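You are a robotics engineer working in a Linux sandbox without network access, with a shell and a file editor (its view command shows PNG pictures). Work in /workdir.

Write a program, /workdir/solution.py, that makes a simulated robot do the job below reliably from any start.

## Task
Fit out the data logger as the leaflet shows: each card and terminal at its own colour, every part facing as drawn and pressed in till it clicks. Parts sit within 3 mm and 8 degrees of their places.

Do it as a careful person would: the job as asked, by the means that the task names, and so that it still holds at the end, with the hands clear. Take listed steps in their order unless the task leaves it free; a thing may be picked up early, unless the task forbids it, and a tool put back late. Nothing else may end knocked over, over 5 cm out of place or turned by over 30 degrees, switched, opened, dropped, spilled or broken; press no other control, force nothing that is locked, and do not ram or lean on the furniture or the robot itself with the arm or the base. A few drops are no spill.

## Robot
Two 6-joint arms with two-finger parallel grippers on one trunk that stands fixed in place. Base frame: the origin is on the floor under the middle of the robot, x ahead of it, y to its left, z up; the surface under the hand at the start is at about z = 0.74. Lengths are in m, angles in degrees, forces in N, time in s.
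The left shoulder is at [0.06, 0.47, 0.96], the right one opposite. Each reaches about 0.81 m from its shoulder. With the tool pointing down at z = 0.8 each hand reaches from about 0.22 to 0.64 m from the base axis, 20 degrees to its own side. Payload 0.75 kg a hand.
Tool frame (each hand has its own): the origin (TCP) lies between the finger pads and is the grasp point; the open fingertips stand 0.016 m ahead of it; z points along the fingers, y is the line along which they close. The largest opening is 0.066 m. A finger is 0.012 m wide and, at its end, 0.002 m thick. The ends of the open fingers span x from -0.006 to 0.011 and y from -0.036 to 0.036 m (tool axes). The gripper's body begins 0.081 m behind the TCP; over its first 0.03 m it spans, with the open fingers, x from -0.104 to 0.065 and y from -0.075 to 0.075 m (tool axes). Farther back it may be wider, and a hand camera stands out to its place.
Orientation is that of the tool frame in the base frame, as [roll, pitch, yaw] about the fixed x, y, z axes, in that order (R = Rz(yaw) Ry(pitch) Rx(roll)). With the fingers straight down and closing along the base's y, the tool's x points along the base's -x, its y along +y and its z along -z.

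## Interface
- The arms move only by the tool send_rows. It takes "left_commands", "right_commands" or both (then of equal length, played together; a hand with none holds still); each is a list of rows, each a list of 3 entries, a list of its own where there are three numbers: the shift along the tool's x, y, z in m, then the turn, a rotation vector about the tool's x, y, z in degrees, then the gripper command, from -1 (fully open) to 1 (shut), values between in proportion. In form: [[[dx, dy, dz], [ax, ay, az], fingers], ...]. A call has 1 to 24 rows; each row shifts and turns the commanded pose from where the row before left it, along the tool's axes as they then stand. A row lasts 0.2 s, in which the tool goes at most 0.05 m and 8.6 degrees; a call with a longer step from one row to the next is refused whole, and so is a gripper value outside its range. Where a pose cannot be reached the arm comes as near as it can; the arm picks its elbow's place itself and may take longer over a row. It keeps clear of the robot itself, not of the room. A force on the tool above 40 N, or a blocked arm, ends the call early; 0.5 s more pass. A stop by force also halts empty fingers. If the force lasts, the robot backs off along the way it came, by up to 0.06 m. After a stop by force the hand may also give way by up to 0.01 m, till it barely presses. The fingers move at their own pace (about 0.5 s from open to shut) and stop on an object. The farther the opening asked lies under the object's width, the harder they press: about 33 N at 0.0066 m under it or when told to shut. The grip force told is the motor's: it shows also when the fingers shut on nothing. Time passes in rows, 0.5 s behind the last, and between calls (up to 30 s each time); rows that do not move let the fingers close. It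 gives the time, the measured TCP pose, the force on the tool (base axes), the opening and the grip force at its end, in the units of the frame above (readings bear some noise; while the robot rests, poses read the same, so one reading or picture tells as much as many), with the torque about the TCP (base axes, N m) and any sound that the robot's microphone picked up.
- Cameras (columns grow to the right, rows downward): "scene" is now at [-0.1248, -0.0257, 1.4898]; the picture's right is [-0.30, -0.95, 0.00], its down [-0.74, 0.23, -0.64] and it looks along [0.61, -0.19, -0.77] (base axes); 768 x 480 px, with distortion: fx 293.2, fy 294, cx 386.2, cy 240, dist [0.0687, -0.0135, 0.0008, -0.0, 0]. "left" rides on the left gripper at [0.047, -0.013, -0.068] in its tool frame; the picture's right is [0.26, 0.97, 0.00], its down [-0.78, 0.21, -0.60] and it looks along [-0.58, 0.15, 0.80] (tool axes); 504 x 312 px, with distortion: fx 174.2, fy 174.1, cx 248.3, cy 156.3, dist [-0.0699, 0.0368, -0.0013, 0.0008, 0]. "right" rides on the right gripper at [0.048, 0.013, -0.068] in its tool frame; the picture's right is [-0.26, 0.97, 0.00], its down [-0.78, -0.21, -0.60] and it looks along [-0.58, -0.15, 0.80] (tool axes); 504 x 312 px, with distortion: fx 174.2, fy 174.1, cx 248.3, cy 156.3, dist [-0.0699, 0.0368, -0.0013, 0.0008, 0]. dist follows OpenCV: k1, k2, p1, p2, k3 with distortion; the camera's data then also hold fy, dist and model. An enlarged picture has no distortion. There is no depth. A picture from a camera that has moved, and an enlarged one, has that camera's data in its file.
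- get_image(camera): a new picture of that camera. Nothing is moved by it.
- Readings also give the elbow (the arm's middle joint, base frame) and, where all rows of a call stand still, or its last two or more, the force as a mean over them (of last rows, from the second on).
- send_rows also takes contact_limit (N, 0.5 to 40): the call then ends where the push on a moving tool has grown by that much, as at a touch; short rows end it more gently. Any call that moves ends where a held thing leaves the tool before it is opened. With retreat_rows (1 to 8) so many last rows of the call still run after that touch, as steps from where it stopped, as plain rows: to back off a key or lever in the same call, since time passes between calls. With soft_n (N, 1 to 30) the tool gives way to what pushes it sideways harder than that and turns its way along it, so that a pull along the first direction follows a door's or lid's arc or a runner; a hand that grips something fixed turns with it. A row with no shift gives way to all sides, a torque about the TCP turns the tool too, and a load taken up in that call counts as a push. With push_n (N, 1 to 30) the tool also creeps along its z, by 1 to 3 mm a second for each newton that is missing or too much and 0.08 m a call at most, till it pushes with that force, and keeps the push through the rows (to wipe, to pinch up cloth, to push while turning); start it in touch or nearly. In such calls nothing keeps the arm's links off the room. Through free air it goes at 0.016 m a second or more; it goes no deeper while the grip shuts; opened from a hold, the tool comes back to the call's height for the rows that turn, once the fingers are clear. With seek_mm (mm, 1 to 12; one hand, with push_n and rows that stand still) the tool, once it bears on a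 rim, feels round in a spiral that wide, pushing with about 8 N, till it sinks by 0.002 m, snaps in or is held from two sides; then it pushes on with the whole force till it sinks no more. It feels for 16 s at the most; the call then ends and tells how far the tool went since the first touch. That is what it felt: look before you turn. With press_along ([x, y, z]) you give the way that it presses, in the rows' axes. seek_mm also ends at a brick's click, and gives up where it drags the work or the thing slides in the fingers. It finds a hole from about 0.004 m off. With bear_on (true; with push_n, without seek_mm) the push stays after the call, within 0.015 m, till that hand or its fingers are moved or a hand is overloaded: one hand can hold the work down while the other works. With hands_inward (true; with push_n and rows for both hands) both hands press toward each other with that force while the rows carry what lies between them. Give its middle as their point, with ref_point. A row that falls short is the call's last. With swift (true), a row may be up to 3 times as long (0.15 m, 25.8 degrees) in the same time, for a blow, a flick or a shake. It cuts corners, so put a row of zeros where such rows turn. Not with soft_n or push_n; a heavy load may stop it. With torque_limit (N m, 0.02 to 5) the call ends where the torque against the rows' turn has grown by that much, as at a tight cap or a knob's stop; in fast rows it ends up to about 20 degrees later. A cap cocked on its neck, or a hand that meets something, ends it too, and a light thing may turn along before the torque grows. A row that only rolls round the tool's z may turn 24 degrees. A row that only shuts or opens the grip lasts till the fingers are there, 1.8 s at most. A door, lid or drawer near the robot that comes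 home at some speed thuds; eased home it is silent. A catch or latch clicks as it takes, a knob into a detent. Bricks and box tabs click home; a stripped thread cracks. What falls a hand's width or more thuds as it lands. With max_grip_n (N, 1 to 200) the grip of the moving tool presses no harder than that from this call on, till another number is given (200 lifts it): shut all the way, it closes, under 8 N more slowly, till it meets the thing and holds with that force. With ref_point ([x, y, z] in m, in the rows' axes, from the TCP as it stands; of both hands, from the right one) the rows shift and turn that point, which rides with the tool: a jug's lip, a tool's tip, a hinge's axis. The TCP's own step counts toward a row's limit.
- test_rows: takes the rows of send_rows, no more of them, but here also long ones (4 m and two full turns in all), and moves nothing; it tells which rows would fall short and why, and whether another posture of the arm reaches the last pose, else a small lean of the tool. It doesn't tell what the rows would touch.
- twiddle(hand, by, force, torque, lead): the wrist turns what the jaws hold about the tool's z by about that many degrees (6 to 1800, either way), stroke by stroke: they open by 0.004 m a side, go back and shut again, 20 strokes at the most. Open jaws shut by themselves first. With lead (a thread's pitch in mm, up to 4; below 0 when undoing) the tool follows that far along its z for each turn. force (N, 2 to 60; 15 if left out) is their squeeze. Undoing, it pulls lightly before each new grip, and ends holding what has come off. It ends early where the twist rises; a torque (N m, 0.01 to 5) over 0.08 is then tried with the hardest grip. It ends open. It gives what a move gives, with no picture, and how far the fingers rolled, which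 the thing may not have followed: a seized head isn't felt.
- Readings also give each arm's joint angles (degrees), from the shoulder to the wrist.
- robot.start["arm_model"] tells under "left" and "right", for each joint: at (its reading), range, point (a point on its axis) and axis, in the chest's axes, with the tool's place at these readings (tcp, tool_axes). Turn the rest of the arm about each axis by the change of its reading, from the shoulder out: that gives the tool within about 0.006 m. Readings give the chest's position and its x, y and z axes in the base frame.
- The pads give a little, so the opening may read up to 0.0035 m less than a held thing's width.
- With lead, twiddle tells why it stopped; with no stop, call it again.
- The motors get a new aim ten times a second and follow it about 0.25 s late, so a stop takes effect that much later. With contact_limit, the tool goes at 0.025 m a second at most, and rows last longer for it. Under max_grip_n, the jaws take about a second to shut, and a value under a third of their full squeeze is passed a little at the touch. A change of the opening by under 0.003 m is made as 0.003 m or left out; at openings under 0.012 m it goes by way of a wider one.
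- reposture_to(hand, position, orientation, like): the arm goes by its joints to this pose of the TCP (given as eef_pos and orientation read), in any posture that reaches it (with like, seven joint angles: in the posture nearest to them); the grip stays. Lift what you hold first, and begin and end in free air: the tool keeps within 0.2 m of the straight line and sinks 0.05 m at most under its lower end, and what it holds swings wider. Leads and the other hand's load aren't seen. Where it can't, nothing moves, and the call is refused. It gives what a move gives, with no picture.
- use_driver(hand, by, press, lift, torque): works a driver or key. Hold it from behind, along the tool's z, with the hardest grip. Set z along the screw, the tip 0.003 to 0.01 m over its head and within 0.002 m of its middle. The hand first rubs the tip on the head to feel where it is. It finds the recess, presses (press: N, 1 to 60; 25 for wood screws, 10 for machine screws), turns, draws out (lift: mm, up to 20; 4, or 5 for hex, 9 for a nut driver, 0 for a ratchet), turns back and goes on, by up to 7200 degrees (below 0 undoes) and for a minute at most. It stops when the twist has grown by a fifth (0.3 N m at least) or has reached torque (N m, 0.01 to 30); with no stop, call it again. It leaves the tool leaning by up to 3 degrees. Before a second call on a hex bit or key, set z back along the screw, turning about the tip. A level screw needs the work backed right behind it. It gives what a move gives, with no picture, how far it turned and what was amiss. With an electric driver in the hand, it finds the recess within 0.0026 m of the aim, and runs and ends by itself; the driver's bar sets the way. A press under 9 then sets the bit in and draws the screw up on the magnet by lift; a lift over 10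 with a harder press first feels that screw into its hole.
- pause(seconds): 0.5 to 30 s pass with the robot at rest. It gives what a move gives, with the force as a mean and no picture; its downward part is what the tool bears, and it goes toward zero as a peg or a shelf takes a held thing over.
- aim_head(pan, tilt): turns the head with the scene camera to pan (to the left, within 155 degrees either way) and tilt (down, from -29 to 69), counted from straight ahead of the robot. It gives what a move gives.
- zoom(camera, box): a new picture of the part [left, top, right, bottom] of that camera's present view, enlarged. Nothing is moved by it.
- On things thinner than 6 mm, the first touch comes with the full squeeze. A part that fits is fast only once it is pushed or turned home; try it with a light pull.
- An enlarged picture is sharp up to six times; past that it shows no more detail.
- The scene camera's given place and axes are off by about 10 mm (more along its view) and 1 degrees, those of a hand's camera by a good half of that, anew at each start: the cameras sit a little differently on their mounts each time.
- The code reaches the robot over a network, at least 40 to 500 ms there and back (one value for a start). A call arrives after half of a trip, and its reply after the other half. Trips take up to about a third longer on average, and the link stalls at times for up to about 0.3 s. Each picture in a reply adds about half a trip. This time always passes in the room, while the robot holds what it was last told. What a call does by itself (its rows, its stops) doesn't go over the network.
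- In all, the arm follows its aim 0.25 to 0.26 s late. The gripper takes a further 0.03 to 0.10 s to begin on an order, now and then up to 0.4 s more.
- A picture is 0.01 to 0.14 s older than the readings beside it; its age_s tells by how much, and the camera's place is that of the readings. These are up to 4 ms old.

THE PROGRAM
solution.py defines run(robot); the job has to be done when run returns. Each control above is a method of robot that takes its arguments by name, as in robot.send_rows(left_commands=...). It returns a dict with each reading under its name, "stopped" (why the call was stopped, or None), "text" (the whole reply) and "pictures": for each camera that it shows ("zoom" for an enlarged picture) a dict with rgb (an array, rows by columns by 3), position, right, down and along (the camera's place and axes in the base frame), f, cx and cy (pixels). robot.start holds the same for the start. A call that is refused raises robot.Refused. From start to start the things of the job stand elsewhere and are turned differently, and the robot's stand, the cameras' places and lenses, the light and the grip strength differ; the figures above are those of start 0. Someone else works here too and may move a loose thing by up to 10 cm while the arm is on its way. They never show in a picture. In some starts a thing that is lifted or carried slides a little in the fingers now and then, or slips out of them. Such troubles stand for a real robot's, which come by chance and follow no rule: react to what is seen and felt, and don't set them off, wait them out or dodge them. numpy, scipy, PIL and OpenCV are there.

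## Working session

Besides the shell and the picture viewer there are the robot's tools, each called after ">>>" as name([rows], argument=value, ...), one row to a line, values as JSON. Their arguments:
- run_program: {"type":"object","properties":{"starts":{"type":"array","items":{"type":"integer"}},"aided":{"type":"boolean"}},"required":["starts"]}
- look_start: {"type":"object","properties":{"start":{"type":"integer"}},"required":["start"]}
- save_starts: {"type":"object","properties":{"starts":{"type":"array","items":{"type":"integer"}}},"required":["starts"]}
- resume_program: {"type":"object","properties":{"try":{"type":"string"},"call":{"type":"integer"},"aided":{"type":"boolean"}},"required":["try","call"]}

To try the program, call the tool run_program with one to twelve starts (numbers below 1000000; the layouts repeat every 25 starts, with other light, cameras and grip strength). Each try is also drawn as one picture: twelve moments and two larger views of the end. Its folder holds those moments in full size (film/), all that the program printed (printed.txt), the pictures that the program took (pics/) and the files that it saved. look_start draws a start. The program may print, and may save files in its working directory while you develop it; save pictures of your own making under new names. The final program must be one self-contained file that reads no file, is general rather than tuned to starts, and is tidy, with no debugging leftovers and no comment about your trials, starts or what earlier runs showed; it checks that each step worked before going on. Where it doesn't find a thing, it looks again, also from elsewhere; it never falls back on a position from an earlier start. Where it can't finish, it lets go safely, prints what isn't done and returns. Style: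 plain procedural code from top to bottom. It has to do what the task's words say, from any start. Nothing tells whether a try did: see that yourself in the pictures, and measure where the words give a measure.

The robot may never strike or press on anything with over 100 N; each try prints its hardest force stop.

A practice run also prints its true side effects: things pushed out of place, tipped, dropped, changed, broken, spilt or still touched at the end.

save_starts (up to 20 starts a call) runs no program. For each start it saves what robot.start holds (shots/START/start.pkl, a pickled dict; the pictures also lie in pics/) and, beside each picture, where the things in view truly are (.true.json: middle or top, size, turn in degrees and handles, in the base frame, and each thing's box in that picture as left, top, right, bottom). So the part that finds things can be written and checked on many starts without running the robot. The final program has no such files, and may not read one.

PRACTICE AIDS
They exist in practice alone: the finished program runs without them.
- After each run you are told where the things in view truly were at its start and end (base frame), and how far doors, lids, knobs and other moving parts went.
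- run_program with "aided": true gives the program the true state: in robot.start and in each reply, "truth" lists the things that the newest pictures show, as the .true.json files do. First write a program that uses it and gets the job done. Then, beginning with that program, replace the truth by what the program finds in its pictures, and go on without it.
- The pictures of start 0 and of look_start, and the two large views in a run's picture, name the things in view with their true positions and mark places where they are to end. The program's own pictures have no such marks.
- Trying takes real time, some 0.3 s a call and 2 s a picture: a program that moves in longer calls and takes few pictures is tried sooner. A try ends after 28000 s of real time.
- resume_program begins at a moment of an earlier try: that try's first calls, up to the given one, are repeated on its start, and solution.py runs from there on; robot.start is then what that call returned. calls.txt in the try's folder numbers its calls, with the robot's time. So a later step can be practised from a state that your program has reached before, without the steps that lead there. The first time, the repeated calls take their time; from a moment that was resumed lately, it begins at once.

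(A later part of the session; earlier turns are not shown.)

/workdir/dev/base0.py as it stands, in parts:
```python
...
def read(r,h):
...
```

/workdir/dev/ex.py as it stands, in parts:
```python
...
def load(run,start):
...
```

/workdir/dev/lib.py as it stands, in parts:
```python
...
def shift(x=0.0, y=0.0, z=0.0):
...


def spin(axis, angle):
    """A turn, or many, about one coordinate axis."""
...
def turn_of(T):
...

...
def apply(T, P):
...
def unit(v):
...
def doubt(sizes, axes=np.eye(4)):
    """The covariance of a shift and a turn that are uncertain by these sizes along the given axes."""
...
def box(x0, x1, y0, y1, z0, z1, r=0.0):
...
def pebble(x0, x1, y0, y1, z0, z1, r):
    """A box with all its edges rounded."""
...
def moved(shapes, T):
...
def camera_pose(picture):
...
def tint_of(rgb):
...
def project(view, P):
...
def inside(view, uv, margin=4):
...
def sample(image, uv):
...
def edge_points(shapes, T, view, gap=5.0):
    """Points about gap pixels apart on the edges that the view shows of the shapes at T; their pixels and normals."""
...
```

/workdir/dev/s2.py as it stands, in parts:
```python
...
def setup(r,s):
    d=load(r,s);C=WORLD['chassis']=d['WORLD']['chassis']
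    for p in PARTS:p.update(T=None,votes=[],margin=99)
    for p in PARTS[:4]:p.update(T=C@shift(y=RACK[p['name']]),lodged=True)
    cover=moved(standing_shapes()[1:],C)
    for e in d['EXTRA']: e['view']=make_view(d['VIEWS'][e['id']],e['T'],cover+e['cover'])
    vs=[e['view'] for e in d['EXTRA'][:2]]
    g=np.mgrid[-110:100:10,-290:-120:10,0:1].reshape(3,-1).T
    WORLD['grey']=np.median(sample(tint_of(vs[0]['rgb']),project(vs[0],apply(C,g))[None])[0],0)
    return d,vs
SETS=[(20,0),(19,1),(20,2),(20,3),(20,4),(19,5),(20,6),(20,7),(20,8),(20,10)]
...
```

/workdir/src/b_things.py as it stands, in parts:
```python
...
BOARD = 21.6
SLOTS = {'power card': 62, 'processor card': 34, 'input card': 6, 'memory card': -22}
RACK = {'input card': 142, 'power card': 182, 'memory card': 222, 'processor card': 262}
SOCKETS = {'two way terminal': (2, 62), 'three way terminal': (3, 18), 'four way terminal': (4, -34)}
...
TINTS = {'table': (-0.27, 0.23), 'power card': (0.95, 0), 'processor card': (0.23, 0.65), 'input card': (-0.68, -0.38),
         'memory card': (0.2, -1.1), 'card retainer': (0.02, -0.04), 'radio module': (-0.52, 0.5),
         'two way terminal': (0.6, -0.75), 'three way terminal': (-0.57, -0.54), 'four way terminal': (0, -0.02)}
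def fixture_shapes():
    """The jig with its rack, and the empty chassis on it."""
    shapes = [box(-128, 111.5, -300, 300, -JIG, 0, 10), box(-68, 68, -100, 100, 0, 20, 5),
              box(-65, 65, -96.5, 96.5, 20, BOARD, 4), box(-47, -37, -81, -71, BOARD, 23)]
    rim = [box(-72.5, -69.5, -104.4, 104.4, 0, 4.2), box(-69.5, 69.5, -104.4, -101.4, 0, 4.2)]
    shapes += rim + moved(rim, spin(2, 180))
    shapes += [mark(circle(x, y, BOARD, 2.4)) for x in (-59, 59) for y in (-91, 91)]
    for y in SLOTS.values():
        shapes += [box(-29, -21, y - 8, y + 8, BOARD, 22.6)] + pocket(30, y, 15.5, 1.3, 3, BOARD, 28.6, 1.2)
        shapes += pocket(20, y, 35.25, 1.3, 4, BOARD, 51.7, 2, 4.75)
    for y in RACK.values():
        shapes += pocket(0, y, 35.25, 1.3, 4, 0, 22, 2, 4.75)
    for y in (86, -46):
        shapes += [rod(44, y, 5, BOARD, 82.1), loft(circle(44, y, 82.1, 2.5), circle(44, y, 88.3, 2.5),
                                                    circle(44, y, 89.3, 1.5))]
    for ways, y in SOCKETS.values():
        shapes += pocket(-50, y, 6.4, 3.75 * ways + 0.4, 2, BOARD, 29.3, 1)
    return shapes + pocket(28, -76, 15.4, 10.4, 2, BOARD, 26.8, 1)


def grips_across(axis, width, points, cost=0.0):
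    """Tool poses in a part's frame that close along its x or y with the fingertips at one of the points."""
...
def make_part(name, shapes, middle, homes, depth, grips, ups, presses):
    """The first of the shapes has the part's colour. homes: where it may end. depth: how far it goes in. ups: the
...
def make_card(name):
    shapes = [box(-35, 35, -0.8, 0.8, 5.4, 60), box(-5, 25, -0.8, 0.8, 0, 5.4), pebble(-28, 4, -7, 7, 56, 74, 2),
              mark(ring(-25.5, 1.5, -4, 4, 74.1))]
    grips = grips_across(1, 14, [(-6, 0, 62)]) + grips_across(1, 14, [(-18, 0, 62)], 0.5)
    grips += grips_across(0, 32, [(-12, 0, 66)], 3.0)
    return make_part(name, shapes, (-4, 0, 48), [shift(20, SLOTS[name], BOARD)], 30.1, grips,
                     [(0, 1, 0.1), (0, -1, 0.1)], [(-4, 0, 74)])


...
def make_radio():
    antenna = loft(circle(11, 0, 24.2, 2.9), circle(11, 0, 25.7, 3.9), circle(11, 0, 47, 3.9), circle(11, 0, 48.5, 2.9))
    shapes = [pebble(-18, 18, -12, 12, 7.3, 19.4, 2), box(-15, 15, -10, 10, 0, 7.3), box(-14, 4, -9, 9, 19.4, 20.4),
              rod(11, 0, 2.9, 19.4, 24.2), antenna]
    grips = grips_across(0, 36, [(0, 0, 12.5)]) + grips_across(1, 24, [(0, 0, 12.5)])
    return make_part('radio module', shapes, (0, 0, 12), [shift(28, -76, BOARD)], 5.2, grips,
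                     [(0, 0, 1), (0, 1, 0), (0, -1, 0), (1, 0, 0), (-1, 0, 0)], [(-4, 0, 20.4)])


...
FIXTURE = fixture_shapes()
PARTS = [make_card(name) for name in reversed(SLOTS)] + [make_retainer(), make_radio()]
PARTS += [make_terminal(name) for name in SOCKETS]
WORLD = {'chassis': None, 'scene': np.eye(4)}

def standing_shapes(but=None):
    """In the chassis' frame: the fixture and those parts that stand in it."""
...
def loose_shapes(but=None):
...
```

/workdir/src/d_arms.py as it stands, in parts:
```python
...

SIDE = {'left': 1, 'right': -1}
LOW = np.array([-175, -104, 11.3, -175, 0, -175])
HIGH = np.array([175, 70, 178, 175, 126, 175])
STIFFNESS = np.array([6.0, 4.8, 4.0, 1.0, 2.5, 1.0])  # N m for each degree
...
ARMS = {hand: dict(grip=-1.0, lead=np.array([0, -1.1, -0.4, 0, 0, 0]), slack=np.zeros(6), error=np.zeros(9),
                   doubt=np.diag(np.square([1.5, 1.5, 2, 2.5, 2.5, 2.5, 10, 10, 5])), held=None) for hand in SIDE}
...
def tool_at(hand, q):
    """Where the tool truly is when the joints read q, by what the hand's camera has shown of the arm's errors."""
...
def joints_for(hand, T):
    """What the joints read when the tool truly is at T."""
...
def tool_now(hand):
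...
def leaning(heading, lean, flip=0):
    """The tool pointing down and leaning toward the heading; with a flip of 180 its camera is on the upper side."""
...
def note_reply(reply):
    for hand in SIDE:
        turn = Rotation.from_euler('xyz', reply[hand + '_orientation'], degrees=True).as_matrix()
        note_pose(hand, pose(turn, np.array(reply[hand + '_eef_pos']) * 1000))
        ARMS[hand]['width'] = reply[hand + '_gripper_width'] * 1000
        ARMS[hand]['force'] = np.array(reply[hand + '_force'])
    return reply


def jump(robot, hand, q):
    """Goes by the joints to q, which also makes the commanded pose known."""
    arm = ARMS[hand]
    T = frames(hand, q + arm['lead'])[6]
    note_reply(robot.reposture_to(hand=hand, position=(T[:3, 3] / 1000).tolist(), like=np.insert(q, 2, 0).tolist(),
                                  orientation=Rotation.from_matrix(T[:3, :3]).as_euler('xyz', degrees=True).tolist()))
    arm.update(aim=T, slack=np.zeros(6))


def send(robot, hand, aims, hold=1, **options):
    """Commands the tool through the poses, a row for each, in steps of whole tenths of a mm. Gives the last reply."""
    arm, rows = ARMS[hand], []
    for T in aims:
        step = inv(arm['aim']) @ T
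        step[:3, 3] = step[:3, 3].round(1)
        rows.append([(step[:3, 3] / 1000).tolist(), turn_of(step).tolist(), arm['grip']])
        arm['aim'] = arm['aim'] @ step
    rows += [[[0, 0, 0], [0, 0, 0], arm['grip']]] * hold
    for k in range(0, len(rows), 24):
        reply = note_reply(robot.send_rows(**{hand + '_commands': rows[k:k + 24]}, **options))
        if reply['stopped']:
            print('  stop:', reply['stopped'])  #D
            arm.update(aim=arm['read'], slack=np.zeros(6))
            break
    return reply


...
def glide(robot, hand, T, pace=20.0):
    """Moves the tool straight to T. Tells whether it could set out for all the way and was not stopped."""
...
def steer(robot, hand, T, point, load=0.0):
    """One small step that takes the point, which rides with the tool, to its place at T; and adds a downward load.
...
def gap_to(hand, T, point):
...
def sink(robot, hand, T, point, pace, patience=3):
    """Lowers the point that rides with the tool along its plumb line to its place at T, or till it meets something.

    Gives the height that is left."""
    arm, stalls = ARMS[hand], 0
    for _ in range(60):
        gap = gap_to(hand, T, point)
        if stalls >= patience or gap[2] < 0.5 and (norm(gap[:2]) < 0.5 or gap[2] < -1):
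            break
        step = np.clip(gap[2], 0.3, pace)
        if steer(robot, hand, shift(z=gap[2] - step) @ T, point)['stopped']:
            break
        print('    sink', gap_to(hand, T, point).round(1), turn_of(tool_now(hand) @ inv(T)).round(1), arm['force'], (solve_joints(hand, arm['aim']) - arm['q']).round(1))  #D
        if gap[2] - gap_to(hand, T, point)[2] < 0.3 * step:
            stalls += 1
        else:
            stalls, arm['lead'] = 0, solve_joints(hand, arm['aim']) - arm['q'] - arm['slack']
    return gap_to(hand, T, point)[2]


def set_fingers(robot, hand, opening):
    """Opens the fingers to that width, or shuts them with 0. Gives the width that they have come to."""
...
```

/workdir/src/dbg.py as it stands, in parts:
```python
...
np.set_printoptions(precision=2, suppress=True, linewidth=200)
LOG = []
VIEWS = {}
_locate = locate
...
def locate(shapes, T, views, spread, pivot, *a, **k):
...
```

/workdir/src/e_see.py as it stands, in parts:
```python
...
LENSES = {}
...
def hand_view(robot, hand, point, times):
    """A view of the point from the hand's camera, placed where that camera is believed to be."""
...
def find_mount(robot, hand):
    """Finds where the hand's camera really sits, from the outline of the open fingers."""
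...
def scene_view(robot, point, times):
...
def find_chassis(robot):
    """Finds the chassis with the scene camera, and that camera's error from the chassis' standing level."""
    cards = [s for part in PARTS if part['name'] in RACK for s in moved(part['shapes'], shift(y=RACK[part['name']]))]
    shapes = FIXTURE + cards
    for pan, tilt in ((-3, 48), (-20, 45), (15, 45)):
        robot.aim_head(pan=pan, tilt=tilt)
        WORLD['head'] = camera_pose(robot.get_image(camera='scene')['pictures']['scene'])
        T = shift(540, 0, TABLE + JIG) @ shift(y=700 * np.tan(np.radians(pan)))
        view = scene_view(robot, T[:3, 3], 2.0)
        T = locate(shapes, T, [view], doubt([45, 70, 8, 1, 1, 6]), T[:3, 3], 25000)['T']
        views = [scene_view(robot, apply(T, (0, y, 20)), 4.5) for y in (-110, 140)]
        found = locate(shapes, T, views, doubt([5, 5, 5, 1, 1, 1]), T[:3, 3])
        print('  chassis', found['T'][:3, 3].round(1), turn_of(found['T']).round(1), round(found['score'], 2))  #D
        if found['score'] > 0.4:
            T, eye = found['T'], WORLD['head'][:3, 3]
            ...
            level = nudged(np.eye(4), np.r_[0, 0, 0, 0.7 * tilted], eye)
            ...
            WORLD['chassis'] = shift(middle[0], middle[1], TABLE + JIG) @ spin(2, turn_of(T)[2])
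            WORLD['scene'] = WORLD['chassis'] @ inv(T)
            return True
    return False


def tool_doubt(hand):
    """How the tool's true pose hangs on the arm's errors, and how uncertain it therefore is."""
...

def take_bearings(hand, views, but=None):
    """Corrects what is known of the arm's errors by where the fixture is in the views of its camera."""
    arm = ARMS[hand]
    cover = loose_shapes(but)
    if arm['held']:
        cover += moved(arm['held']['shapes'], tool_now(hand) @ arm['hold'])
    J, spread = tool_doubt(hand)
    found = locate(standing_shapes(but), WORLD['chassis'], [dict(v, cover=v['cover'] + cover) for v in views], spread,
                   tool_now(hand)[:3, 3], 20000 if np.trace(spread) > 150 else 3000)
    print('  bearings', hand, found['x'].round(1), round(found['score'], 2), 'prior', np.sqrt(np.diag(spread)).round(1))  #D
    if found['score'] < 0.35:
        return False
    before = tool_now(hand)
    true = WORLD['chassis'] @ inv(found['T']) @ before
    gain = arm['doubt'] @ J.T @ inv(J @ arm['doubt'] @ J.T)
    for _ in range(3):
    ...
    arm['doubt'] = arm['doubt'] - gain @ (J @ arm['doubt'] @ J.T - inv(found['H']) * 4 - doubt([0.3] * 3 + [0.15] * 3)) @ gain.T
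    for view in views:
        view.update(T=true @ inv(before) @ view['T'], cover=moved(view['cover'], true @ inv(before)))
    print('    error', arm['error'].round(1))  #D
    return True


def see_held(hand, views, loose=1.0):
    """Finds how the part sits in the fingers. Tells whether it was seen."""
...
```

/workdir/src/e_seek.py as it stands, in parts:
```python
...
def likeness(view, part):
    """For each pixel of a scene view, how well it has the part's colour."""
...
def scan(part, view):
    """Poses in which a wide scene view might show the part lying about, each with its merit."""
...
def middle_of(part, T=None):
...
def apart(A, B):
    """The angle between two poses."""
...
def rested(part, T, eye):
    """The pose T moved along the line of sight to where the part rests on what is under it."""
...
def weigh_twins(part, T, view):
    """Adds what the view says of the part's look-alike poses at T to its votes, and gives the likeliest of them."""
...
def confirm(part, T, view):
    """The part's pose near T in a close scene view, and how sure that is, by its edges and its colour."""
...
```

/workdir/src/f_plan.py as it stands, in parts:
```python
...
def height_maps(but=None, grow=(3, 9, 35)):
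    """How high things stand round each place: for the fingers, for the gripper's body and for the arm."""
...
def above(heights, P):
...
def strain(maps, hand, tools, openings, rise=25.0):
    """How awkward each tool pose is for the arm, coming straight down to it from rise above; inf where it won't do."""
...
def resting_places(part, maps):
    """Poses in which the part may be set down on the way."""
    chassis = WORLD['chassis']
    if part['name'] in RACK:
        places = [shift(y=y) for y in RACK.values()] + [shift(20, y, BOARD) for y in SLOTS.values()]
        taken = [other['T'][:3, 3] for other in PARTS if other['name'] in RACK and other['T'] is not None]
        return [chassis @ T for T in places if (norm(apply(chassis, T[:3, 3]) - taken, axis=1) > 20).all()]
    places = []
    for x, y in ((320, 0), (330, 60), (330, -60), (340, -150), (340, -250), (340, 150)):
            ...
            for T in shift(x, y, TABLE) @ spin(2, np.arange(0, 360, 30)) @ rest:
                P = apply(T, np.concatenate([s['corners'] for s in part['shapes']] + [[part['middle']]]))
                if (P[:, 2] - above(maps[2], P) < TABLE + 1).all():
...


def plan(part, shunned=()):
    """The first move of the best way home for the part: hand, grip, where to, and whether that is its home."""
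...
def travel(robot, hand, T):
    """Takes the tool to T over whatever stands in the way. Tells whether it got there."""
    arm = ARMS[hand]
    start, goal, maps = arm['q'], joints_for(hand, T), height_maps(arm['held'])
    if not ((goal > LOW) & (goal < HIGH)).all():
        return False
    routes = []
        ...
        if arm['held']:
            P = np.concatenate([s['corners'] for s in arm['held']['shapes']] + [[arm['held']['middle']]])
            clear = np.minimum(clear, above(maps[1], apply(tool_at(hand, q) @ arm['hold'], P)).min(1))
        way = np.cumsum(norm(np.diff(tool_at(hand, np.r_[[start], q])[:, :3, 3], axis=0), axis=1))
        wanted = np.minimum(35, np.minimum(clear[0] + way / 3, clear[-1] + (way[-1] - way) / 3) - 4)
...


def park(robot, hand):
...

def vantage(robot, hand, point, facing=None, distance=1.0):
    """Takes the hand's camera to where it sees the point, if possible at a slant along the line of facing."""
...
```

```bash
cd /workdir/src; cat > /tmp/p.py <<'E'
s=open('/workdir/src/b_things.py').read()
s=s.replace("""RACK = {'input card': 142, 'power card': 182, 'memory card': 222, 'processor card': 262}""","RACK = (142, 182, 222, 262)")
s=s.replace("for y in RACK.values():","for y in RACK:")
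s=s.replace("""    shapes = [box(-35, 35, -0.8, 0.8, 5.4, 60), box(-5, 25, -0.8, 0.8, 0, 5.4), pebble(-28, 4, -7, 7, 56, 74, 2),""","""    shapes = [pebble(-28, 4, -7, 7, 56, 74, 2), box(-35, 35, -0.8, 0.8, 5.4, 60), box(-5, 25, -0.8, 0.8, 0, 5.4),""")
s=s.replace("""    return make_part('radio module',""","""    grips += [(shift(11, 0, 36) @ spin(2, a) @ G, width, cost) for a in range(0, 180, 15)
              for G, width, cost in grips_across(0, 8, [(0, 0, 0)], 5.0) if G[2, 2] < -0.3]
    return make_part('radio module',""")
s=s.replace("""WORLD = {'chassis': None, 'scene': np.eye(4)}""","""CARD_PLACES = np.array([shift(y=y) for y in RACK] + [shift(20, y, BOARD) for y in SLOTS.values()])
WORLD = {'chassis': None, 'scene': np.eye(4), 'clicks': 0}""")
open('/workdir/src/b_things.py','w').write(s)

s=open('/workdir/src/e_see.py').read()
s=s.replace("""    cards = [s for part in PARTS if part['name'] in RACK for s in moved(part['shapes'], shift(y=RACK[part['name']]))]
    shapes = FIXTURE + cards
""","""    shapes = FIXTURE + [s for y in RACK for s in moved(PARTS[0]['shapes'], shift(y=y))]
""")
s=s.replace("""            WORLD['scene'] = WORLD['chassis'] @ inv(T)
""","""            WORLD['scene'] = WORLD['chassis'] @ inv(T)
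            bare = project(view, apply(T, np.mgrid[-110:100:10, -290:-120:10, :1].reshape(3, -1).T))
            WORLD['grey'] = np.median(sample(tint_of(view['rgb']), bare[None])[0], 0)
""")
s=s.replace("""    J, spread = tool_doubt(hand)
    found = locate(standing_shapes(but), WORLD['chassis'], [dict(v, cover=v['cover'] + cover) for v in views], spread,
                   tool_now(hand)[:3, 3], 20000 if np.trace(spread) > 150 else 3000)
""","""    shapes, covered = standing_shapes(but), dict(view, cover=view['cover'] + cover)
    if len(edge_points(shapes, WORLD['chassis'], covered)[0]) < 250:
        return False
    J, spread = tool_doubt(hand)
    found = locate(shapes, WORLD['chassis'], [covered], spread, tool_now(hand)[:3, 3],
                   20000 if np.trace(spread) > 150 else 3000)
""").replace("def take_bearings(hand, views, but=None):","def take_bearings(robot, hand, point, but=None):")
s=s.replace('''by where the fixture is in the views of its camera."""
    arm = ARMS[hand]
''','''by where its camera sees the fixture round the point."""
    arm, view = ARMS[hand], hand_view(robot, hand, point, 1.6)
''')
s=s.replace("""    for view in views:
        view.update(T=true @ inv(before) @ view['T'], cover=moved(view['cover'], true @ inv(before)))
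""","").replace("""    before = tool_now(hand)
    true = WORLD['chassis'] @ inv(found['T']) @ before
""","""    true = WORLD['chassis'] @ inv(found['T']) @ tool_now(hand)
""").replace("    print('    error', arm['error'].round(1))  #D\n","")
a=s.index("def see_held")
s=s[:a]+'''def part_view(robot, camera, part, T):
    """A close view of the part at T, with the other things that may be in the way."""
    if camera == 'scene':
        view = scene_view(robot, middle_of(part, T), 6)
    else:
        eye = tool_now(camera) @ ARMS[camera]['mount']
        rays = unit(apply(inv(eye) @ T, part['corners']))
        middle = unit(rays.min(0) + rays.max(0))
        times = np.clip(0.75 * middle[2] ** 2 / (norm(rays - middle, axis=1).max() + 0.05), 1.2, 4)
        view = hand_view(robot, camera, apply(eye, 100 * middle), times)
    view['cover'] += moved(standing_shapes(part)[1:], WORLD['chassis']) + loose_shapes(part)
    return view


def see_held(robot, hand):
    """Finds how the part sits in the fingers. Tells whether it was seen."""
    arm = ARMS[hand]
    part, view = arm['held'], part_view(robot, hand, arm['held'], tool_now(hand) @ arm['hold'])
    tool = tool_now(hand)
    found = dict(score=0.0)
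    for play in (1, 3):
        spread = doubt([1.5 * play, 0.6, 1.5 * play, 1.5, 3 * play, 1.5], tool)
        trial = locate(part['shapes'], tool @ arm['hold'], [view], spread, apply(tool, TIP), 2500 * play)
        print('  held', (tool[:3, :3].T @ trial['x'].reshape(2, 3).T).T.ravel().round(1), round(trial['score'], 2))  #D
        found = trial if trial['score'] > found['score'] + 0.04 else found
        if found['score'] > 0.6:
            break
    if found['score'] > 0.4:
        arm['hold'] = inv(tool) @ found['T']
    return found['score'] > 0.4


'''
open('/workdir/src/e_see.py','w').write(s)

s=open('/workdir/src/d_arms.py').read()
s=s.replace("""SIDE = {'left': 1, 'right': -1}
""","""SIDE = {'left': 1, 'right': -1}
TIP = np.array([2.6, 0, 16])
""")
s=s.replace("""        ARMS[hand]['force'] = np.array(reply[hand + '_force'])
""","""        ARMS[hand]['force'] = np.array(reply[hand + '_force'])  #D
    WORLD['clicks'] += 'snap' in str(reply.get('heard'))
    if reply.get('heard'): print('  heard', reply['heard'])  #D
""")
s=s.replace("    arm.update(aim=T, slack=np.zeros(6))","    arm.update(aim=T, slack=np.zeros(6), adrift=False)")
s=s.replace("""        if reply['stopped']:
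            print('  stop:', reply['stopped'])  #D
            arm.update(aim=arm['read'], slack=np.zeros(6))
""","""        if reply['stopped'] or options:
            print('  stop:', reply['stopped'], arm['force'])  #D
            arm.update(aim=arm['read'], slack=np.zeros(6), adrift=True)
""")
s=s.replace("    print('    sink'","    if VERBOSE: print('    sink'")
open('/workdir/src/d_arms.py','w').write(s)

s=open('/workdir/src/f_plan.py').read()
s=s.replace("""    if part['name'] in RACK:
        places = [shift(y=y) for y in RACK.values()] + [shift(20, y, BOARD) for y in SLOTS.values()]
        taken = [other['T'][:3, 3] for other in PARTS if other['name'] in RACK and other['T'] is not None]
        return [chassis @ T for T in places if (norm(apply(chassis, T[:3, 3]) - taken, axis=1) > 20).all()]
""","""    if part['name'] in SLOTS:
        taken = [other['T'][:3, 3] for other in PARTS if other['name'] in SLOTS and other['T'] is not None]
        return [T for T in WORLD['chassis'] @ CARD_PLACES if (norm(T[:3, 3] - taken, axis=1) > 20).all()]
""").replace('''on the way."""
    chassis = WORLD['chassis']
''','''on the way."""
''').replace("P = apply(T, np.concatenate([s['corners'] for s in part['shapes']] + [[part['middle']]]))","P = apply(T, part['corners'])")
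s=s.replace("""            P = np.concatenate([s['corners'] for s in arm['held']['shapes']] + [[arm['held']['middle']]])
            clear = np.minimum(clear, above(maps[1], apply(tool_at(hand, q) @ arm['hold'], P)).min(1))
""","""            P = apply(tool_at(hand, q) @ arm['hold'], arm['held']['corners'])
            clear = np.minimum(clear, above(maps[1], P).min(1))
""")
s=s.replace("""    arm = ARMS[hand]
    start, goal, maps =""","""    arm = ARMS[hand]
    if arm['adrift']:
        jump(robot, hand, arm['q'])
    start, goal, maps =""")
a=s.index("def vantage")
s=s[:a]+'''def vantage(robot, point, facings, distance=1.0):
    """Takes a hand's camera to where it sees the point, from along one of the facings if it can. Gives the hand."""
    tools = np.concatenate([leaning(np.arange(0, 360, 15), lean, flip) for lean in (0, 20, 40) for flip in (0, 180)])
    tools = shift(*point) @ tools @ shift(46 * distance, 0, -70 * distance)
    maps, options = height_maps(), []
    for hand, arm in ARMS.items():
        sight = unit((tools @ arm['mount'])[:, :3, 3] - point)
        costs = strain(maps, hand, shift(z=-20) @ tools, 66) + np.nan_to_num(np.abs(joints_for(hand, tools)[:, 5])) / 150
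        costs += 20 * np.maximum(0.6 - (sight @ np.transpose(facings)).max(1), 0)
        options.append((costs.min(), hand, tools[costs.argmin()]))
    cost, hand, T = min(options, key=lambda option: option[0])
    return hand if np.isfinite(cost) and travel(robot, hand, T) else None


'''
open('/workdir/src/f_plan.py','w').write(s)

s=open('/workdir/src/e_seek.py').read()
s+='''def seat_of(part, T):
    """The home or card place in which the part at T stands, fully or part way, if any."""
    places = WORLD['chassis'] @ (CARD_PLACES if part['name'] in SLOTS else np.array(part['homes']))
    offsets = middle_of(part, T) - apply(places, part['middle'])
    near = (norm(offsets[:, :2], axis=1) < 7) & (np.abs(offsets[:, 2] - part['depth'] / 2) < part['depth'] / 2 + 3)
    near &= apart(places, T) < 9
    return places[near.argmax()] if near.any() else None


def candidates(part, views):
    """The few different poses that the wide views suggest most."""
    found = [pair for view in views for pair in scan(part, view)]
    for T in WORLD['chassis'] @ CARD_PLACES if part['name'] in SLOTS else ():
        for view in views:
            uv = project(view, apply(T, np.mgrid[-28:-27, -4:5:2, 59:72:3].reshape(3, -1).T))
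            if inside(view, uv).all():
                found.append((sample(likeness(view, part), uv[None]).mean(), T))
    chosen = []
    for merit, T in sorted(found, key=lambda pair: -pair[0])[:400]:
        close = [U for U in chosen if norm(middle_of(part, T) - middle_of(part, U)) < 20]
        if len(chosen) < 12 and merit > 0.4 * max(found, key=lambda pair: pair[0])[0] and len(close) < 4 \\
                and all(apart(T @ part['twins'], U).min() > 25 for U in close):
            chosen.append(T)
    return chosen


def best_of(robot, part, guesses):
    """Looks closely at each guess with the scene camera. Gives the best score, with its pose and its view."""
    views, results = [], [(0.0, None, None)]
    for T in guesses:
        middle = middle_of(part, T)
        view = next((view for point, view in views if norm(point - middle) < 60), None)
        if view is None:
            if max(result[0] for result in results) > 0.62:
                continue
            view = part_view(robot, 'scene', part, T)
            views.append((middle, view))
        results.append((*confirm(part, T, view), view))
    print('  scores', part['name'], np.round([r[0] for r in results[1:]], 2))  #D
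    return max(results, key=lambda result: result[0])


def wide_views(robot):
    return [scene_view(robot, apply(WORLD['chassis'], (-65, y, 0)), 900 / LENSES['scene']['f']) for y in (-190, 170)]


def find(robot, part, views=None):
    """Finds the part with the scene camera: where it was last known, else anywhere. Tells whether it was found."""
    score, T, view = best_of(robot, part, [] if part['T'] is None else [part['T']])
    if score < 0.58:
        other = best_of(robot, part, candidates(part, views or wide_views(robot)))
        if other[0] > score + 0.03:
            score, T, view = other
            part['votes'] = []
    if score < 0.42:
        part.update(T=None, lodged=False, votes=[])
        return False
    eye = view['T'][:3, 3]
    T = weigh_twins(part, T, view)
    part['lodged'] = seat_of(part, T) is not None
    part['T'] = T if part['lodged'] else rested(part, T, eye)
    print('  found', part['name'], round(score, 2), middle_of(part).round(1), turn_of(part['T']).round(), part['lodged'], round(part['margin'], 1))  #D
    return True


def see_loose(robot, hand, part):
    """Where the hand's camera shows the part, by that arm's reckoning; None if it isn't about where it was."""
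    middle = middle_of(part)
    take_bearings(robot, hand, middle, part)
    view = part_view(robot, hand, part, part['T'])
    turn = min(4, 200 / np.ptp(part['corners'], axis=0).max())
    spread = doubt([2, 2, 2, 3, 3, turn]) + np.pad(tool_doubt(hand)[1][:3, :3], (0, 3))
    rolls = [spin(axis, 90) for axis in range(3) if len(part['twins']) > 1 and not part['lodged']]
    results = [locate(part['rough'], part['T'] @ shift(*part['middle']) @ roll @ shift(*-part['middle']), [view], spread,
                      middle, 6000) for roll in [np.eye(4)] + rolls]
    found = results[np.argmax([r['score'] - 0.04 * (k > 0) for k, r in enumerate(results)])]
    print('  seen', found['x'].round(1), np.round([r['score'] for r in results], 2))  #D
    if found['score'] < 0.45:
        return None
    T = weigh_twins(part, found['T'], view)
    part['T'] = shift(*middle - middle_of(part, T)) @ T
    return T


'''
open('/workdir/src/e_seek.py','w').write(s)
s=open('/workdir/src/dbg.py').read()
s=s.replace("LOG = []","LOG = []\nVERBOSE = False")
open('/workdir/src/dbg.py','w').write(s)
E
python3 /tmp/p.py
cat > g_job.py <<'E'
# ---------------------------------------------------------------- the job

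def wake(robot):
    """Clears the view, gauges the cameras and the arms, and finds everything. Tells whether that worked."""
    note_reply(robot.start)
    LENSES.update(robot.start['pictures'])
    for hand, arm in ARMS.items():
        arm['told'] = inv(arm['read']) @ camera_pose(robot.start['pictures'][hand])
    for hand, s in SIDE.items():
        for heading in (0, -60, 60):
            jump(robot, hand, joints_for(hand, shift(310, 480 * s, 1030) @ leaning(0, 0, heading)))
            if find_mount(robot, hand):
                break
    if not find_chassis(robot):
        return False
    views = wide_views(robot)
    for part in sorted(PARTS, key=lambda part: -norm(TINTS[part['name']])):
        find(robot, part, views)
    for hand, s in SIDE.items():
        for y in (100, 160, 40):
            travel(robot, hand, shift(500, y * s, 940) @ leaning(-20 * s, 45, 180))
            if take_bearings(robot, hand, apply(WORLD['chassis'], (0, 50 * s, 20))):
                break
        else:
            return False
        park(robot, hand)
    return True


def holding(hand):
    arm = ARMS[hand]
    return arm['held'] is not None and arm['width'] > arm['held_width'] - 3


def push(robot, hand, force, rows, **options):
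    """Presses straight down with that force."""
    return send(robot, hand, [], rows, push_n=force, press_along=(-tool_now(hand)[2, :3]).tolist(), **options)


def raise_tool(robot, hand, height):
    """Lifts the tool in short steps that each set out from where it has got to, so that nothing jams in its guides."""
    top = tool_now(hand)[2, 3] + height
    for _ in range(12):
        left = top - tool_now(hand)[2, 3]
        if left < 4:
            return True
        glide(robot, hand, shift(z=min(left, 10)) @ tool_now(hand), 5)
        print('    raise', tool_now(hand)[:3, 3].round(1), ARMS[hand]['force'])  #D
    return False


def let_go(robot, hand):
    """Opens the fingers a little and takes them up and off the part."""
    arm = ARMS[hand]
    if holding(hand):
        arm['held']['T'] = tool_now(hand) @ arm['hold']
        arm['held']['lodged'] = seat_of(arm['held'], arm['held']['T']) is not None
        arm['held'].update(votes=[(arm['held']['T'], min(arm['held']['margin'], 8))])
    elif arm['held']:
        arm['held'].update(T=None, votes=[])
    arm['held'] = None
    set_fingers(robot, hand, arm['width'] + 10)
    glide(robot, hand, shift(z=35) @ tool_now(hand), 6)


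def inspect(robot, part):
    """Looks at the part from other sides till it is plain which way it faces. Tells whether it is still there."""
    for _ in range(4):
        if part['margin'] > 6:
            break
        best, rival = part['T'], part['rival']
        same_top = best[:3, 2] @ rival[:3, 2] > 0.7
        hand = vantage(robot, middle_of(part), [-T[:3, 0] if same_top else T[:3, 2] for T in (best, rival)])
        if hand is None:
            break
        seen = see_loose(robot, hand, part)
        park(robot, hand)
        if seen is None:
            return False
    return True


def pick(robot, hand, part, grip):
    """Takes the part and lifts it clear. Tells whether it is in the fingers."""
    arm, G, width = ARMS[hand], part['grips'][grip], part['widths'][grip]
    planned = part['T']
    set_fingers(robot, hand, width + 13)
    if not travel(robot, hand, shift(z=40) @ planned @ G):
        return False
    T = see_loose(robot, hand, part)
    if T is None or apart(T, planned) > 12:
        return False
    sink(robot, hand, shift(z=18) @ T @ G, TIP, 8, 9)
    left = sink(robot, hand, T @ G, TIP, 5)
    print('  at grip', gap_to(hand, T @ G, TIP).round(1), turn_of(tool_now(hand) @ inv(T @ G)).round(1))  #D
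    if left > 4 or abs(set_fingers(robot, hand, 0) - width + 1) > 3.5:
        print('  width', arm['width'])  #D
        set_fingers(robot, hand, width + 13)
        glide(robot, hand, shift(z=40) @ tool_now(hand), 6)
        return False
    offset = apply(inv(tool_now(hand)) @ T @ G, TIP) - TIP
    arm.update(held=part, held_width=arm['width'], hold=shift(offset[0], 0, offset[2]) @ inv(G))
    lodged, part['lodged'], part['T'] = part['lodged'], False, None
    if lodged:
        raise_tool(robot, hand, part['depth'] + 10)
    else:
        glide(robot, hand, shift(z=30) @ tool_now(hand), 8)
    return holding(hand)


def misfit(hand, place):
    """How far the foot of the held part is off the plumb line of its place at worst, and how high it is over it."""
    part = ARMS[hand]['held']
    there = apply(place, part['corners'])
    offsets = (apply(tool_now(hand) @ ARMS[hand]['hold'], part['corners']) - there)[there[:, 2] < there[:, 2].min() + 6]
    return norm(offsets[:, :2], axis=1).max(), offsets[:, 2].min()


def foot_of(hand, place):
    """The point of the held part that will lie lowest under its middle, in the tool's frame."""
    part = ARMS[hand]['held']
    foot = np.r_[middle_of(part, place)[:2], apply(place, part['corners'])[:, 2].min()]
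    return apply(ARMS[hand]['hold'] @ inv(place), foot)


def bring(robot, hand, place, height, tolerance):
    """Brings the held part to that height over the place, guided by the hand's camera. Tells whether it is there."""
    arm = ARMS[hand]
    for look in range(5):
        if not holding(hand):
            return False
        take_bearings(robot, hand, apply(place, (0, 0, 0)), arm['held'])
        see_held(robot, hand)
        off, high = misfit(hand, place)
        print('  misfit', round(off, 1), round(high - height, 1), turn_of(tool_now(hand) @ arm['hold'] @ inv(place)).round(1))  #D
        if off < tolerance and high < height + 3:
            return True
        T, foot = shift(z=height) @ place @ inv(arm['hold']), foot_of(hand, place)
        sink(robot, hand, shift(z=1.5) @ T, foot, 6, 6)
        for _ in range(6):
            if misfit(hand, place)[0] < 0.7 * tolerance:
                break
            steer(robot, hand, T, foot)
    return holding(hand) and misfit(hand, place)[0] < 2 * tolerance


def set_down(robot, hand, place):
    """Stands the held part on the table."""
    arm = ARMS[hand]
    if bring(robot, hand, place, 14, 6.0):
        sink(robot, hand, shift(z=-12) @ place @ inv(arm['hold']), foot_of(hand, place), 2.5, 2)
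        print('  down', misfit(hand, place), arm['force'])  #D


def insert(robot, hand, place, force):
    """Feels the held part into its place and presses with that force."""
    arm, part = ARMS[hand], ARMS[hand]['held']
    for _ in range(4):
        if not bring(robot, hand, place, part['depth'] + 4, 1.0 if part['name'] == 'card retainer' else 2.0):
            break
        clicks = WORLD['clicks']
        push(robot, hand, force, 6, seek_mm=4)
        if not holding(hand):
            break
        take_bearings(robot, hand, apply(place, (0, 0, 0)), part)
        see_held(robot, hand)
        off, high = misfit(hand, place)
        print('  pushed', round(off, 1), round(high, 1), turn_of(tool_now(hand) @ arm['hold'] @ inv(place)).round(1), WORLD['clicks'] - clicks)  #D
        if WORLD['clicks'] > clicks or high < part['depth'] - 2.5 and seat_of(part, tool_now(hand) @ arm['hold']) is not None:
            break
        raise_tool(robot, hand, 12)
        jump(robot, hand, arm['q'])


def press_home(robot, part):
    """Presses on a part that stands in its place with the tips of the shut fingers."""
    up = seat_of(part, part['T'])
    for point in part['presses']:
        point = apply(part['T'], np.array(point) * [1, 1, up[2, 2] > 0])
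        tools = np.concatenate([leaning(np.arange(0, 360, 15), lean, flip) for lean in range(0, 61, 10) for flip in (0, 180)])
        tips = np.where(tools[:, 2, :1] < 0, [7.5, 0, 16], [-2.3, 0, 16])
        tools[:, :3, 3] = point - np.einsum('nij,nj->ni', tools[:, :3, :3], tips)
        costs = np.array([strain(height_maps(), hand, shift(z=4) @ tools, 0) for hand in SIDE])
        side, k = np.unravel_index(costs.argmin(), costs.shape)
        hand = list(SIDE)[side]
        set_fingers(robot, hand, 0)
        if np.isfinite(costs.min()) and travel(robot, hand, shift(z=25) @ tools[k]):
            take_bearings(robot, hand, point)
            sink(robot, hand, shift(z=1) @ tools[k], tips[k], 6)
            push(robot, hand, 28, 15)
            glide(robot, hand, shift(z=30) @ tool_now(hand), 6)
        park(robot, hand)


def home_of(part):
    """The home in which the part stands, fully or part way, if any."""
    seat = None if part['T'] is None else seat_of(part, part['T'])
    homes = WORLD['chassis'] @ np.array(part['homes'])
    return seat if seat is not None and norm(homes - seat, axis=(1, 2)).min() < 1 else None


def fit_part(robot, part):
    """Takes the part home, by as many moves as that needs, and notes whether it has clicked in."""
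    shunned = []
    for _ in range(12):
        if not find(robot, part):
            return
        clicks = WORLD['clicks']
        if home_of(part) is not None:
            press_home(robot, part)
        elif inspect(robot, part):
            move = plan(part, shunned)
            if move is None:
                return
            hand, grip, place, home = move
            arm, depth = ARMS[hand], part['depth'] * (home or part['name'] in SLOTS)
            if not pick(robot, hand, part, grip):
                shunned.append((hand, grip))
            elif travel(robot, hand, shift(z=depth + 28) @ place @ inv(arm['hold'])):
                if depth:
                    insert(robot, hand, place, 24 if home else 8)
                else:
                    set_down(robot, hand, place)
            if arm['held']:
                let_go(robot, hand)
            park(robot, hand)
        if WORLD['clicks'] > clicks and home_of(part) is not None:
            part.update(T=home_of(part), done=True)
            return


def run(robot):
    if wake(robot):
        for part in PARTS:
            print('==', part['name'])  #D
            fit_part(robot, part)
    left = [part['name'] for part in PARTS if not part['done']]
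    print('Not done: ' + ', '.join(left) if left else 'All parts have clicked into their places.')
E
./build.sh; cd ../dev; cat > p1.py <<'E'
from s2 import *
R={}
for k in (0,1):R.update(pickle.load(open(f's2_{k}.pkl','rb')))
C0=None
for r,s in SETS:
    C=WORLD['chassis']=load(r,s)['WORLD']['chassis']
    for p,y in zip(PARTS[:4],(222,142,262,182)):p.update(T=C@shift(y=y),lodged=True)
    for p in PARTS[4:]:p.update(T=R[s,p['name']][0],lodged=False)
    print('start',s,C[:3,3])
    for p in PARTS:
        out=[]
        for k in range(5):
            t=time.time();m=plan(p)
            if m is None: out.append('NONE');break
            hand,g,place,home=m
            a,b=p['T']@p['grips'][g],place@p['grips'][g]
            out.append(f"{hand[0]} w{p['widths'][g]:.0f} lean {np.degrees(np.arccos(-a[2,2])):.0f}>{np.degrees(np.arccos(-b[2,2])):.0f} el {joints_for(hand,a)[2]:.0f}>{joints_for(hand,b)[2]:.0f} {time.time()-t:.0f}s")
            p['T']=place
            if home:break
        p.update(T=C@p['homes'][0],lodged=True)
        print('  ',p['name'][:9],' | '.join(out),flush=True)
E
sed -i "s/    for p in PARTS\[:4\]:p.update(T=C@shift(y=RACK\[p\['name'\]\]),lodged=True)/    for p,y in zip(PARTS[:4],(222,142,262,182)):p.update(T=C@shift(y=y),lodged=True)/" s2.py; timeout 570 python3 p1.py | grep -v "  plan"
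```

```text
start 0 [544.09 -52.44 748.  ]
   memory ca l w14 lean 54>54 el 104>47 0s | r w14 lean 42>42 el 48>69 0s
   input car l w14 lean 42>42 el 79>45 0s | r w14 lean 48>48 el 45>67 0s
   processor l w14 lean 54>54 el 111>47 0s
   power car l w14 lean 48>48 el 94>55 0s
   card reta r w14 lean 0>0 el 73>82 0s | r w14 lean 42>42 el 122>47 0s
   radio mod r w36 lean 48>42 el 108>63 0s
   two way t r w15 lean 0>0 el 110>102 1s | r w15 lean 42>48 el 125>88 1s | l w15 lean 30>30 el 77>55 0s
   three way r w22 lean 48>42 el 125>78 1s | r w22 lean 24>24 el 79>58 0s
   four way  r w30 lean 40>48 el 80>77 1s | r w30 lean 12>12 el 81>63 0s
start 1 [546.29   0.42 748.  ]
   memory ca l w14 lean 48>48 el 108>48 0s | r w14 lean 48>48 el 42>56 0s
   input car l w14 lean 42>42 el 93>47 0s
   processor l w14 lean 36>36 el 109>53 0s
   power car l w14 lean 30>30 el 92>57 0s
   card reta NONE
   radio mod NONE
   two way t r w15 lean 42>48 el 119>88 1s | l w15 lean 18>18 el 80>61 0s
   three way r w22 lean 42>48 el 92>88 1s | l w22 lean 30>30 el 77>57 0s
   four way  r w30 lean 36>54 el 59>96 1s | r w30 lean 24>24 el 66>58 0s
start 2 [546.23  15.14 748.  ]
   memory ca l w14 lean 54>54 el 113>46 0s
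   input car l w14 lean 48>48 el 99>58 0s
   processor l w14 lean 30>30 el 107>51 0s
   power car l w14 lean 24>24 el 90>54 0s
   card reta r w14 lean 18>18 el 58>74 0s | l w14 lean 42>42 el 120>42 0s
   radio mod l w36 lean 0>0 el 71>66 2s | l w36 lean 42>48 el 86>70 2s | r w24 lean 36>36 el 67>55 0s
   two way t r w15 lean 36>54 el 89>108 1s | l w15 lean 12>12 el 81>59 0s
   three way r w22 lean 47>42 el 110>85 1s | l w22 lean 24>24 el 79>57 0s
   four way  r w30 lean 48>42 el 127>96 1s | r w30 lean 24>24 el 66>52 0s
start 3 [544.34 -46.79 748.  ]
   memory ca l w14 lean 48>48 el 103>44 0s | r w14 lean 42>42 el 46>67 0s
   input car l w14 lean 42>42 el 80>47 0s | r w14 lean 48>48 el 43>66 0s
   processor l w14 lean 48>48 el 109>44 0s
   power car l w14 lean 48>48 el 95>57 0s
   card reta r w14 lean 6>6 el 65>77 0s | r w14 lean 42>42 el 122>44 0s
   radio mod NONE
   two way t r w15 lean 42>48 el 98>116 1s | l w15 lean 30>30 el 80>57 0s
   three way r w22 lean 42>48 el 118>77 1s | r w22 lean 24>24 el 79>56 0s
   four way  r w30 lean 1>0 el 110>102 1s | r w30 lean 42>48 el 125>77 1s | r w30 lean 12>12 el 81>61 0s
start 4 [539.9    7.62 748.  ]
   memory ca l w14 lean 48>48 el 113>44 0s
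   input car l w14 lean 48>48 el 98>57 0s
   processor l w14 lean 30>30 el 107>51 0s
   power car l w14 lean 24>24 el 90>54 0s
   card reta r w14 lean 12>12 el 54>81 0s | l w14 lean 42>42 el 114>47 0s
   radio mod l w36 lean 0>0 el 81>66 2s | r w24 lean 30>30 el 83>54 0s
   two way t r w15 lean 42>48 el 108>88 1s | l w15 lean 12>12 el 81>59 0s
   three way r w22 lean 40>48 el 63>88 1s | l w22 lean 24>24 el 79>56 0s
   four way  r w30 lean 42>48 el 79>77 1s | r w30 lean 24>24 el 79>57 0s
start 5 [542.08 -35.51 748.  ]
   memory ca l w14 lean 48>48 el 103>46 0s | r w14 lean 48>48 el 48>69 0s
   input car l w14 lean 48>48 el 86>46 0s | r w14 lean 42>42 el 47>59 0s
   processor l w14 lean 48>48 el 112>50 0s
   power car l w14 lean 48>48 el 97>61 0s
   card reta NONE
   radio mod r w36 lean 0>0 el 82>67 1s | r w36 lean 48>42 el 87>59 0s
   two way t NONE
   three way r w22 lean 42>48 el 104>77 0s | r w22 lean 24>24 el 79>53 0s
   four way  r w30 lean 42>48 el 78>77 1s | r w30 lean 12>12 el 81>58 0s
start 6 [540.29   5.56 748.  ]
   memory ca l w14 lean 54>54 el 115>47 0s
   input car l w14 lean 48>48 el 98>56 0s
   processor l w14 lean 30>30 el 107>50 0s
   power car l w14 lean 24>24 el 90>53 0s
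   card reta r w14 lean 19>18 el 60>68 0s | l w14 lean 42>42 el 120>43 0s
   radio mod l w36 lean 0>0 el 69>83 2s | r w36 lean 42>48 el 85>54 0s
   two way t r w15 lean 42>48 el 101>88 1s | l w15 lean 12>12 el 81>58 0s
   three way r w22 lean 49>42 el 112>114 1s | l w22 lean 24>24 el 74>55 0s
   four way  r w30 lean 2>0 el 79>102 1s | r w30 lean 42>48 el 125>77 1s | r w30 lean 24>24 el 79>58 0s
start 7 [536.57 -90.73 748.  ]
   memory ca NONE
   input car NONE
   processor NONE
   power car NONE
   card reta r w14 lean 30>30 el 64>45 0s
   radio mod r w36 lean 54>36 el 104>68 0s
   two way t r w15 lean 2>0 el 108>102 1s | r w15 lean 42>48 el 125>77 1s | r w15 lean 24>24 el 79>59 0s
   three way r w22 lean 48>42 el 125>78 1s | r w22 lean 12>12 el 81>61 0s
   four way  r w30 lean 7>18 el 124>108 1s | r w30 lean 42>48 el 91>87 1s | r w30 lean 0>0 el 66>62 0s
start 8 [550.89 -33.05 748.  ]
   memory ca l w14 lean 48>48 el 102>44 0s | r w14 lean 48>48 el 44>66 0s
   input car l w14 lean 48>48 el 85>44 0s | r w14 lean 48>48 el 49>60 0s
   processor l w14 lean 48>48 el 111>48 0s
   power car l w14 lean 42>42 el 93>55 0s
   card reta NONE
   radio mod r w36 lean 42>48 el 67>57 0s
   two way t r w15 lean 0>0 el 79>119 0s | r w15 lean 42>48 el 91>88 0s | l w15 lean 24>24 el 79>54 0s
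   three way r w22 lean 36>54 el 109>75 1s | r w22 lean 30>30 el 108>56 0s
   four way  r w30 lean 41>54 el 138>96 1s | r w30 lean 18>18 el 71>62 0s
start 10 [548.88   4.33 748.  ]
   memory ca l w14 lean 54>54 el 113>46 0s
   input car l w14 lean 42>42 el 93>49 0s
   processor l w14 lean 42>42 el 112>60 0s
   power car l w14 lean 30>30 el 92>57 0s
   card reta r w14 lean 1>0 el 79>65 0s | l w14 lean 48>48 el 90>42 0s
   radio mod r w36 lean 42>48 el 54>52 0s
   two way t r w15 lean 40>48 el 71>88 1s | l w15 lean 18>18 el 80>62 0s
   three way r w22 lean 53>36 el 108>59 1s | l w22 lean 24>24 el 107>53 0s
   four way  r w30 lean 0>0 el 95>102 1s | r w30 lean 42>48 el 125>77 1s | r w30 lean 24>24 el 79>55 0s
```

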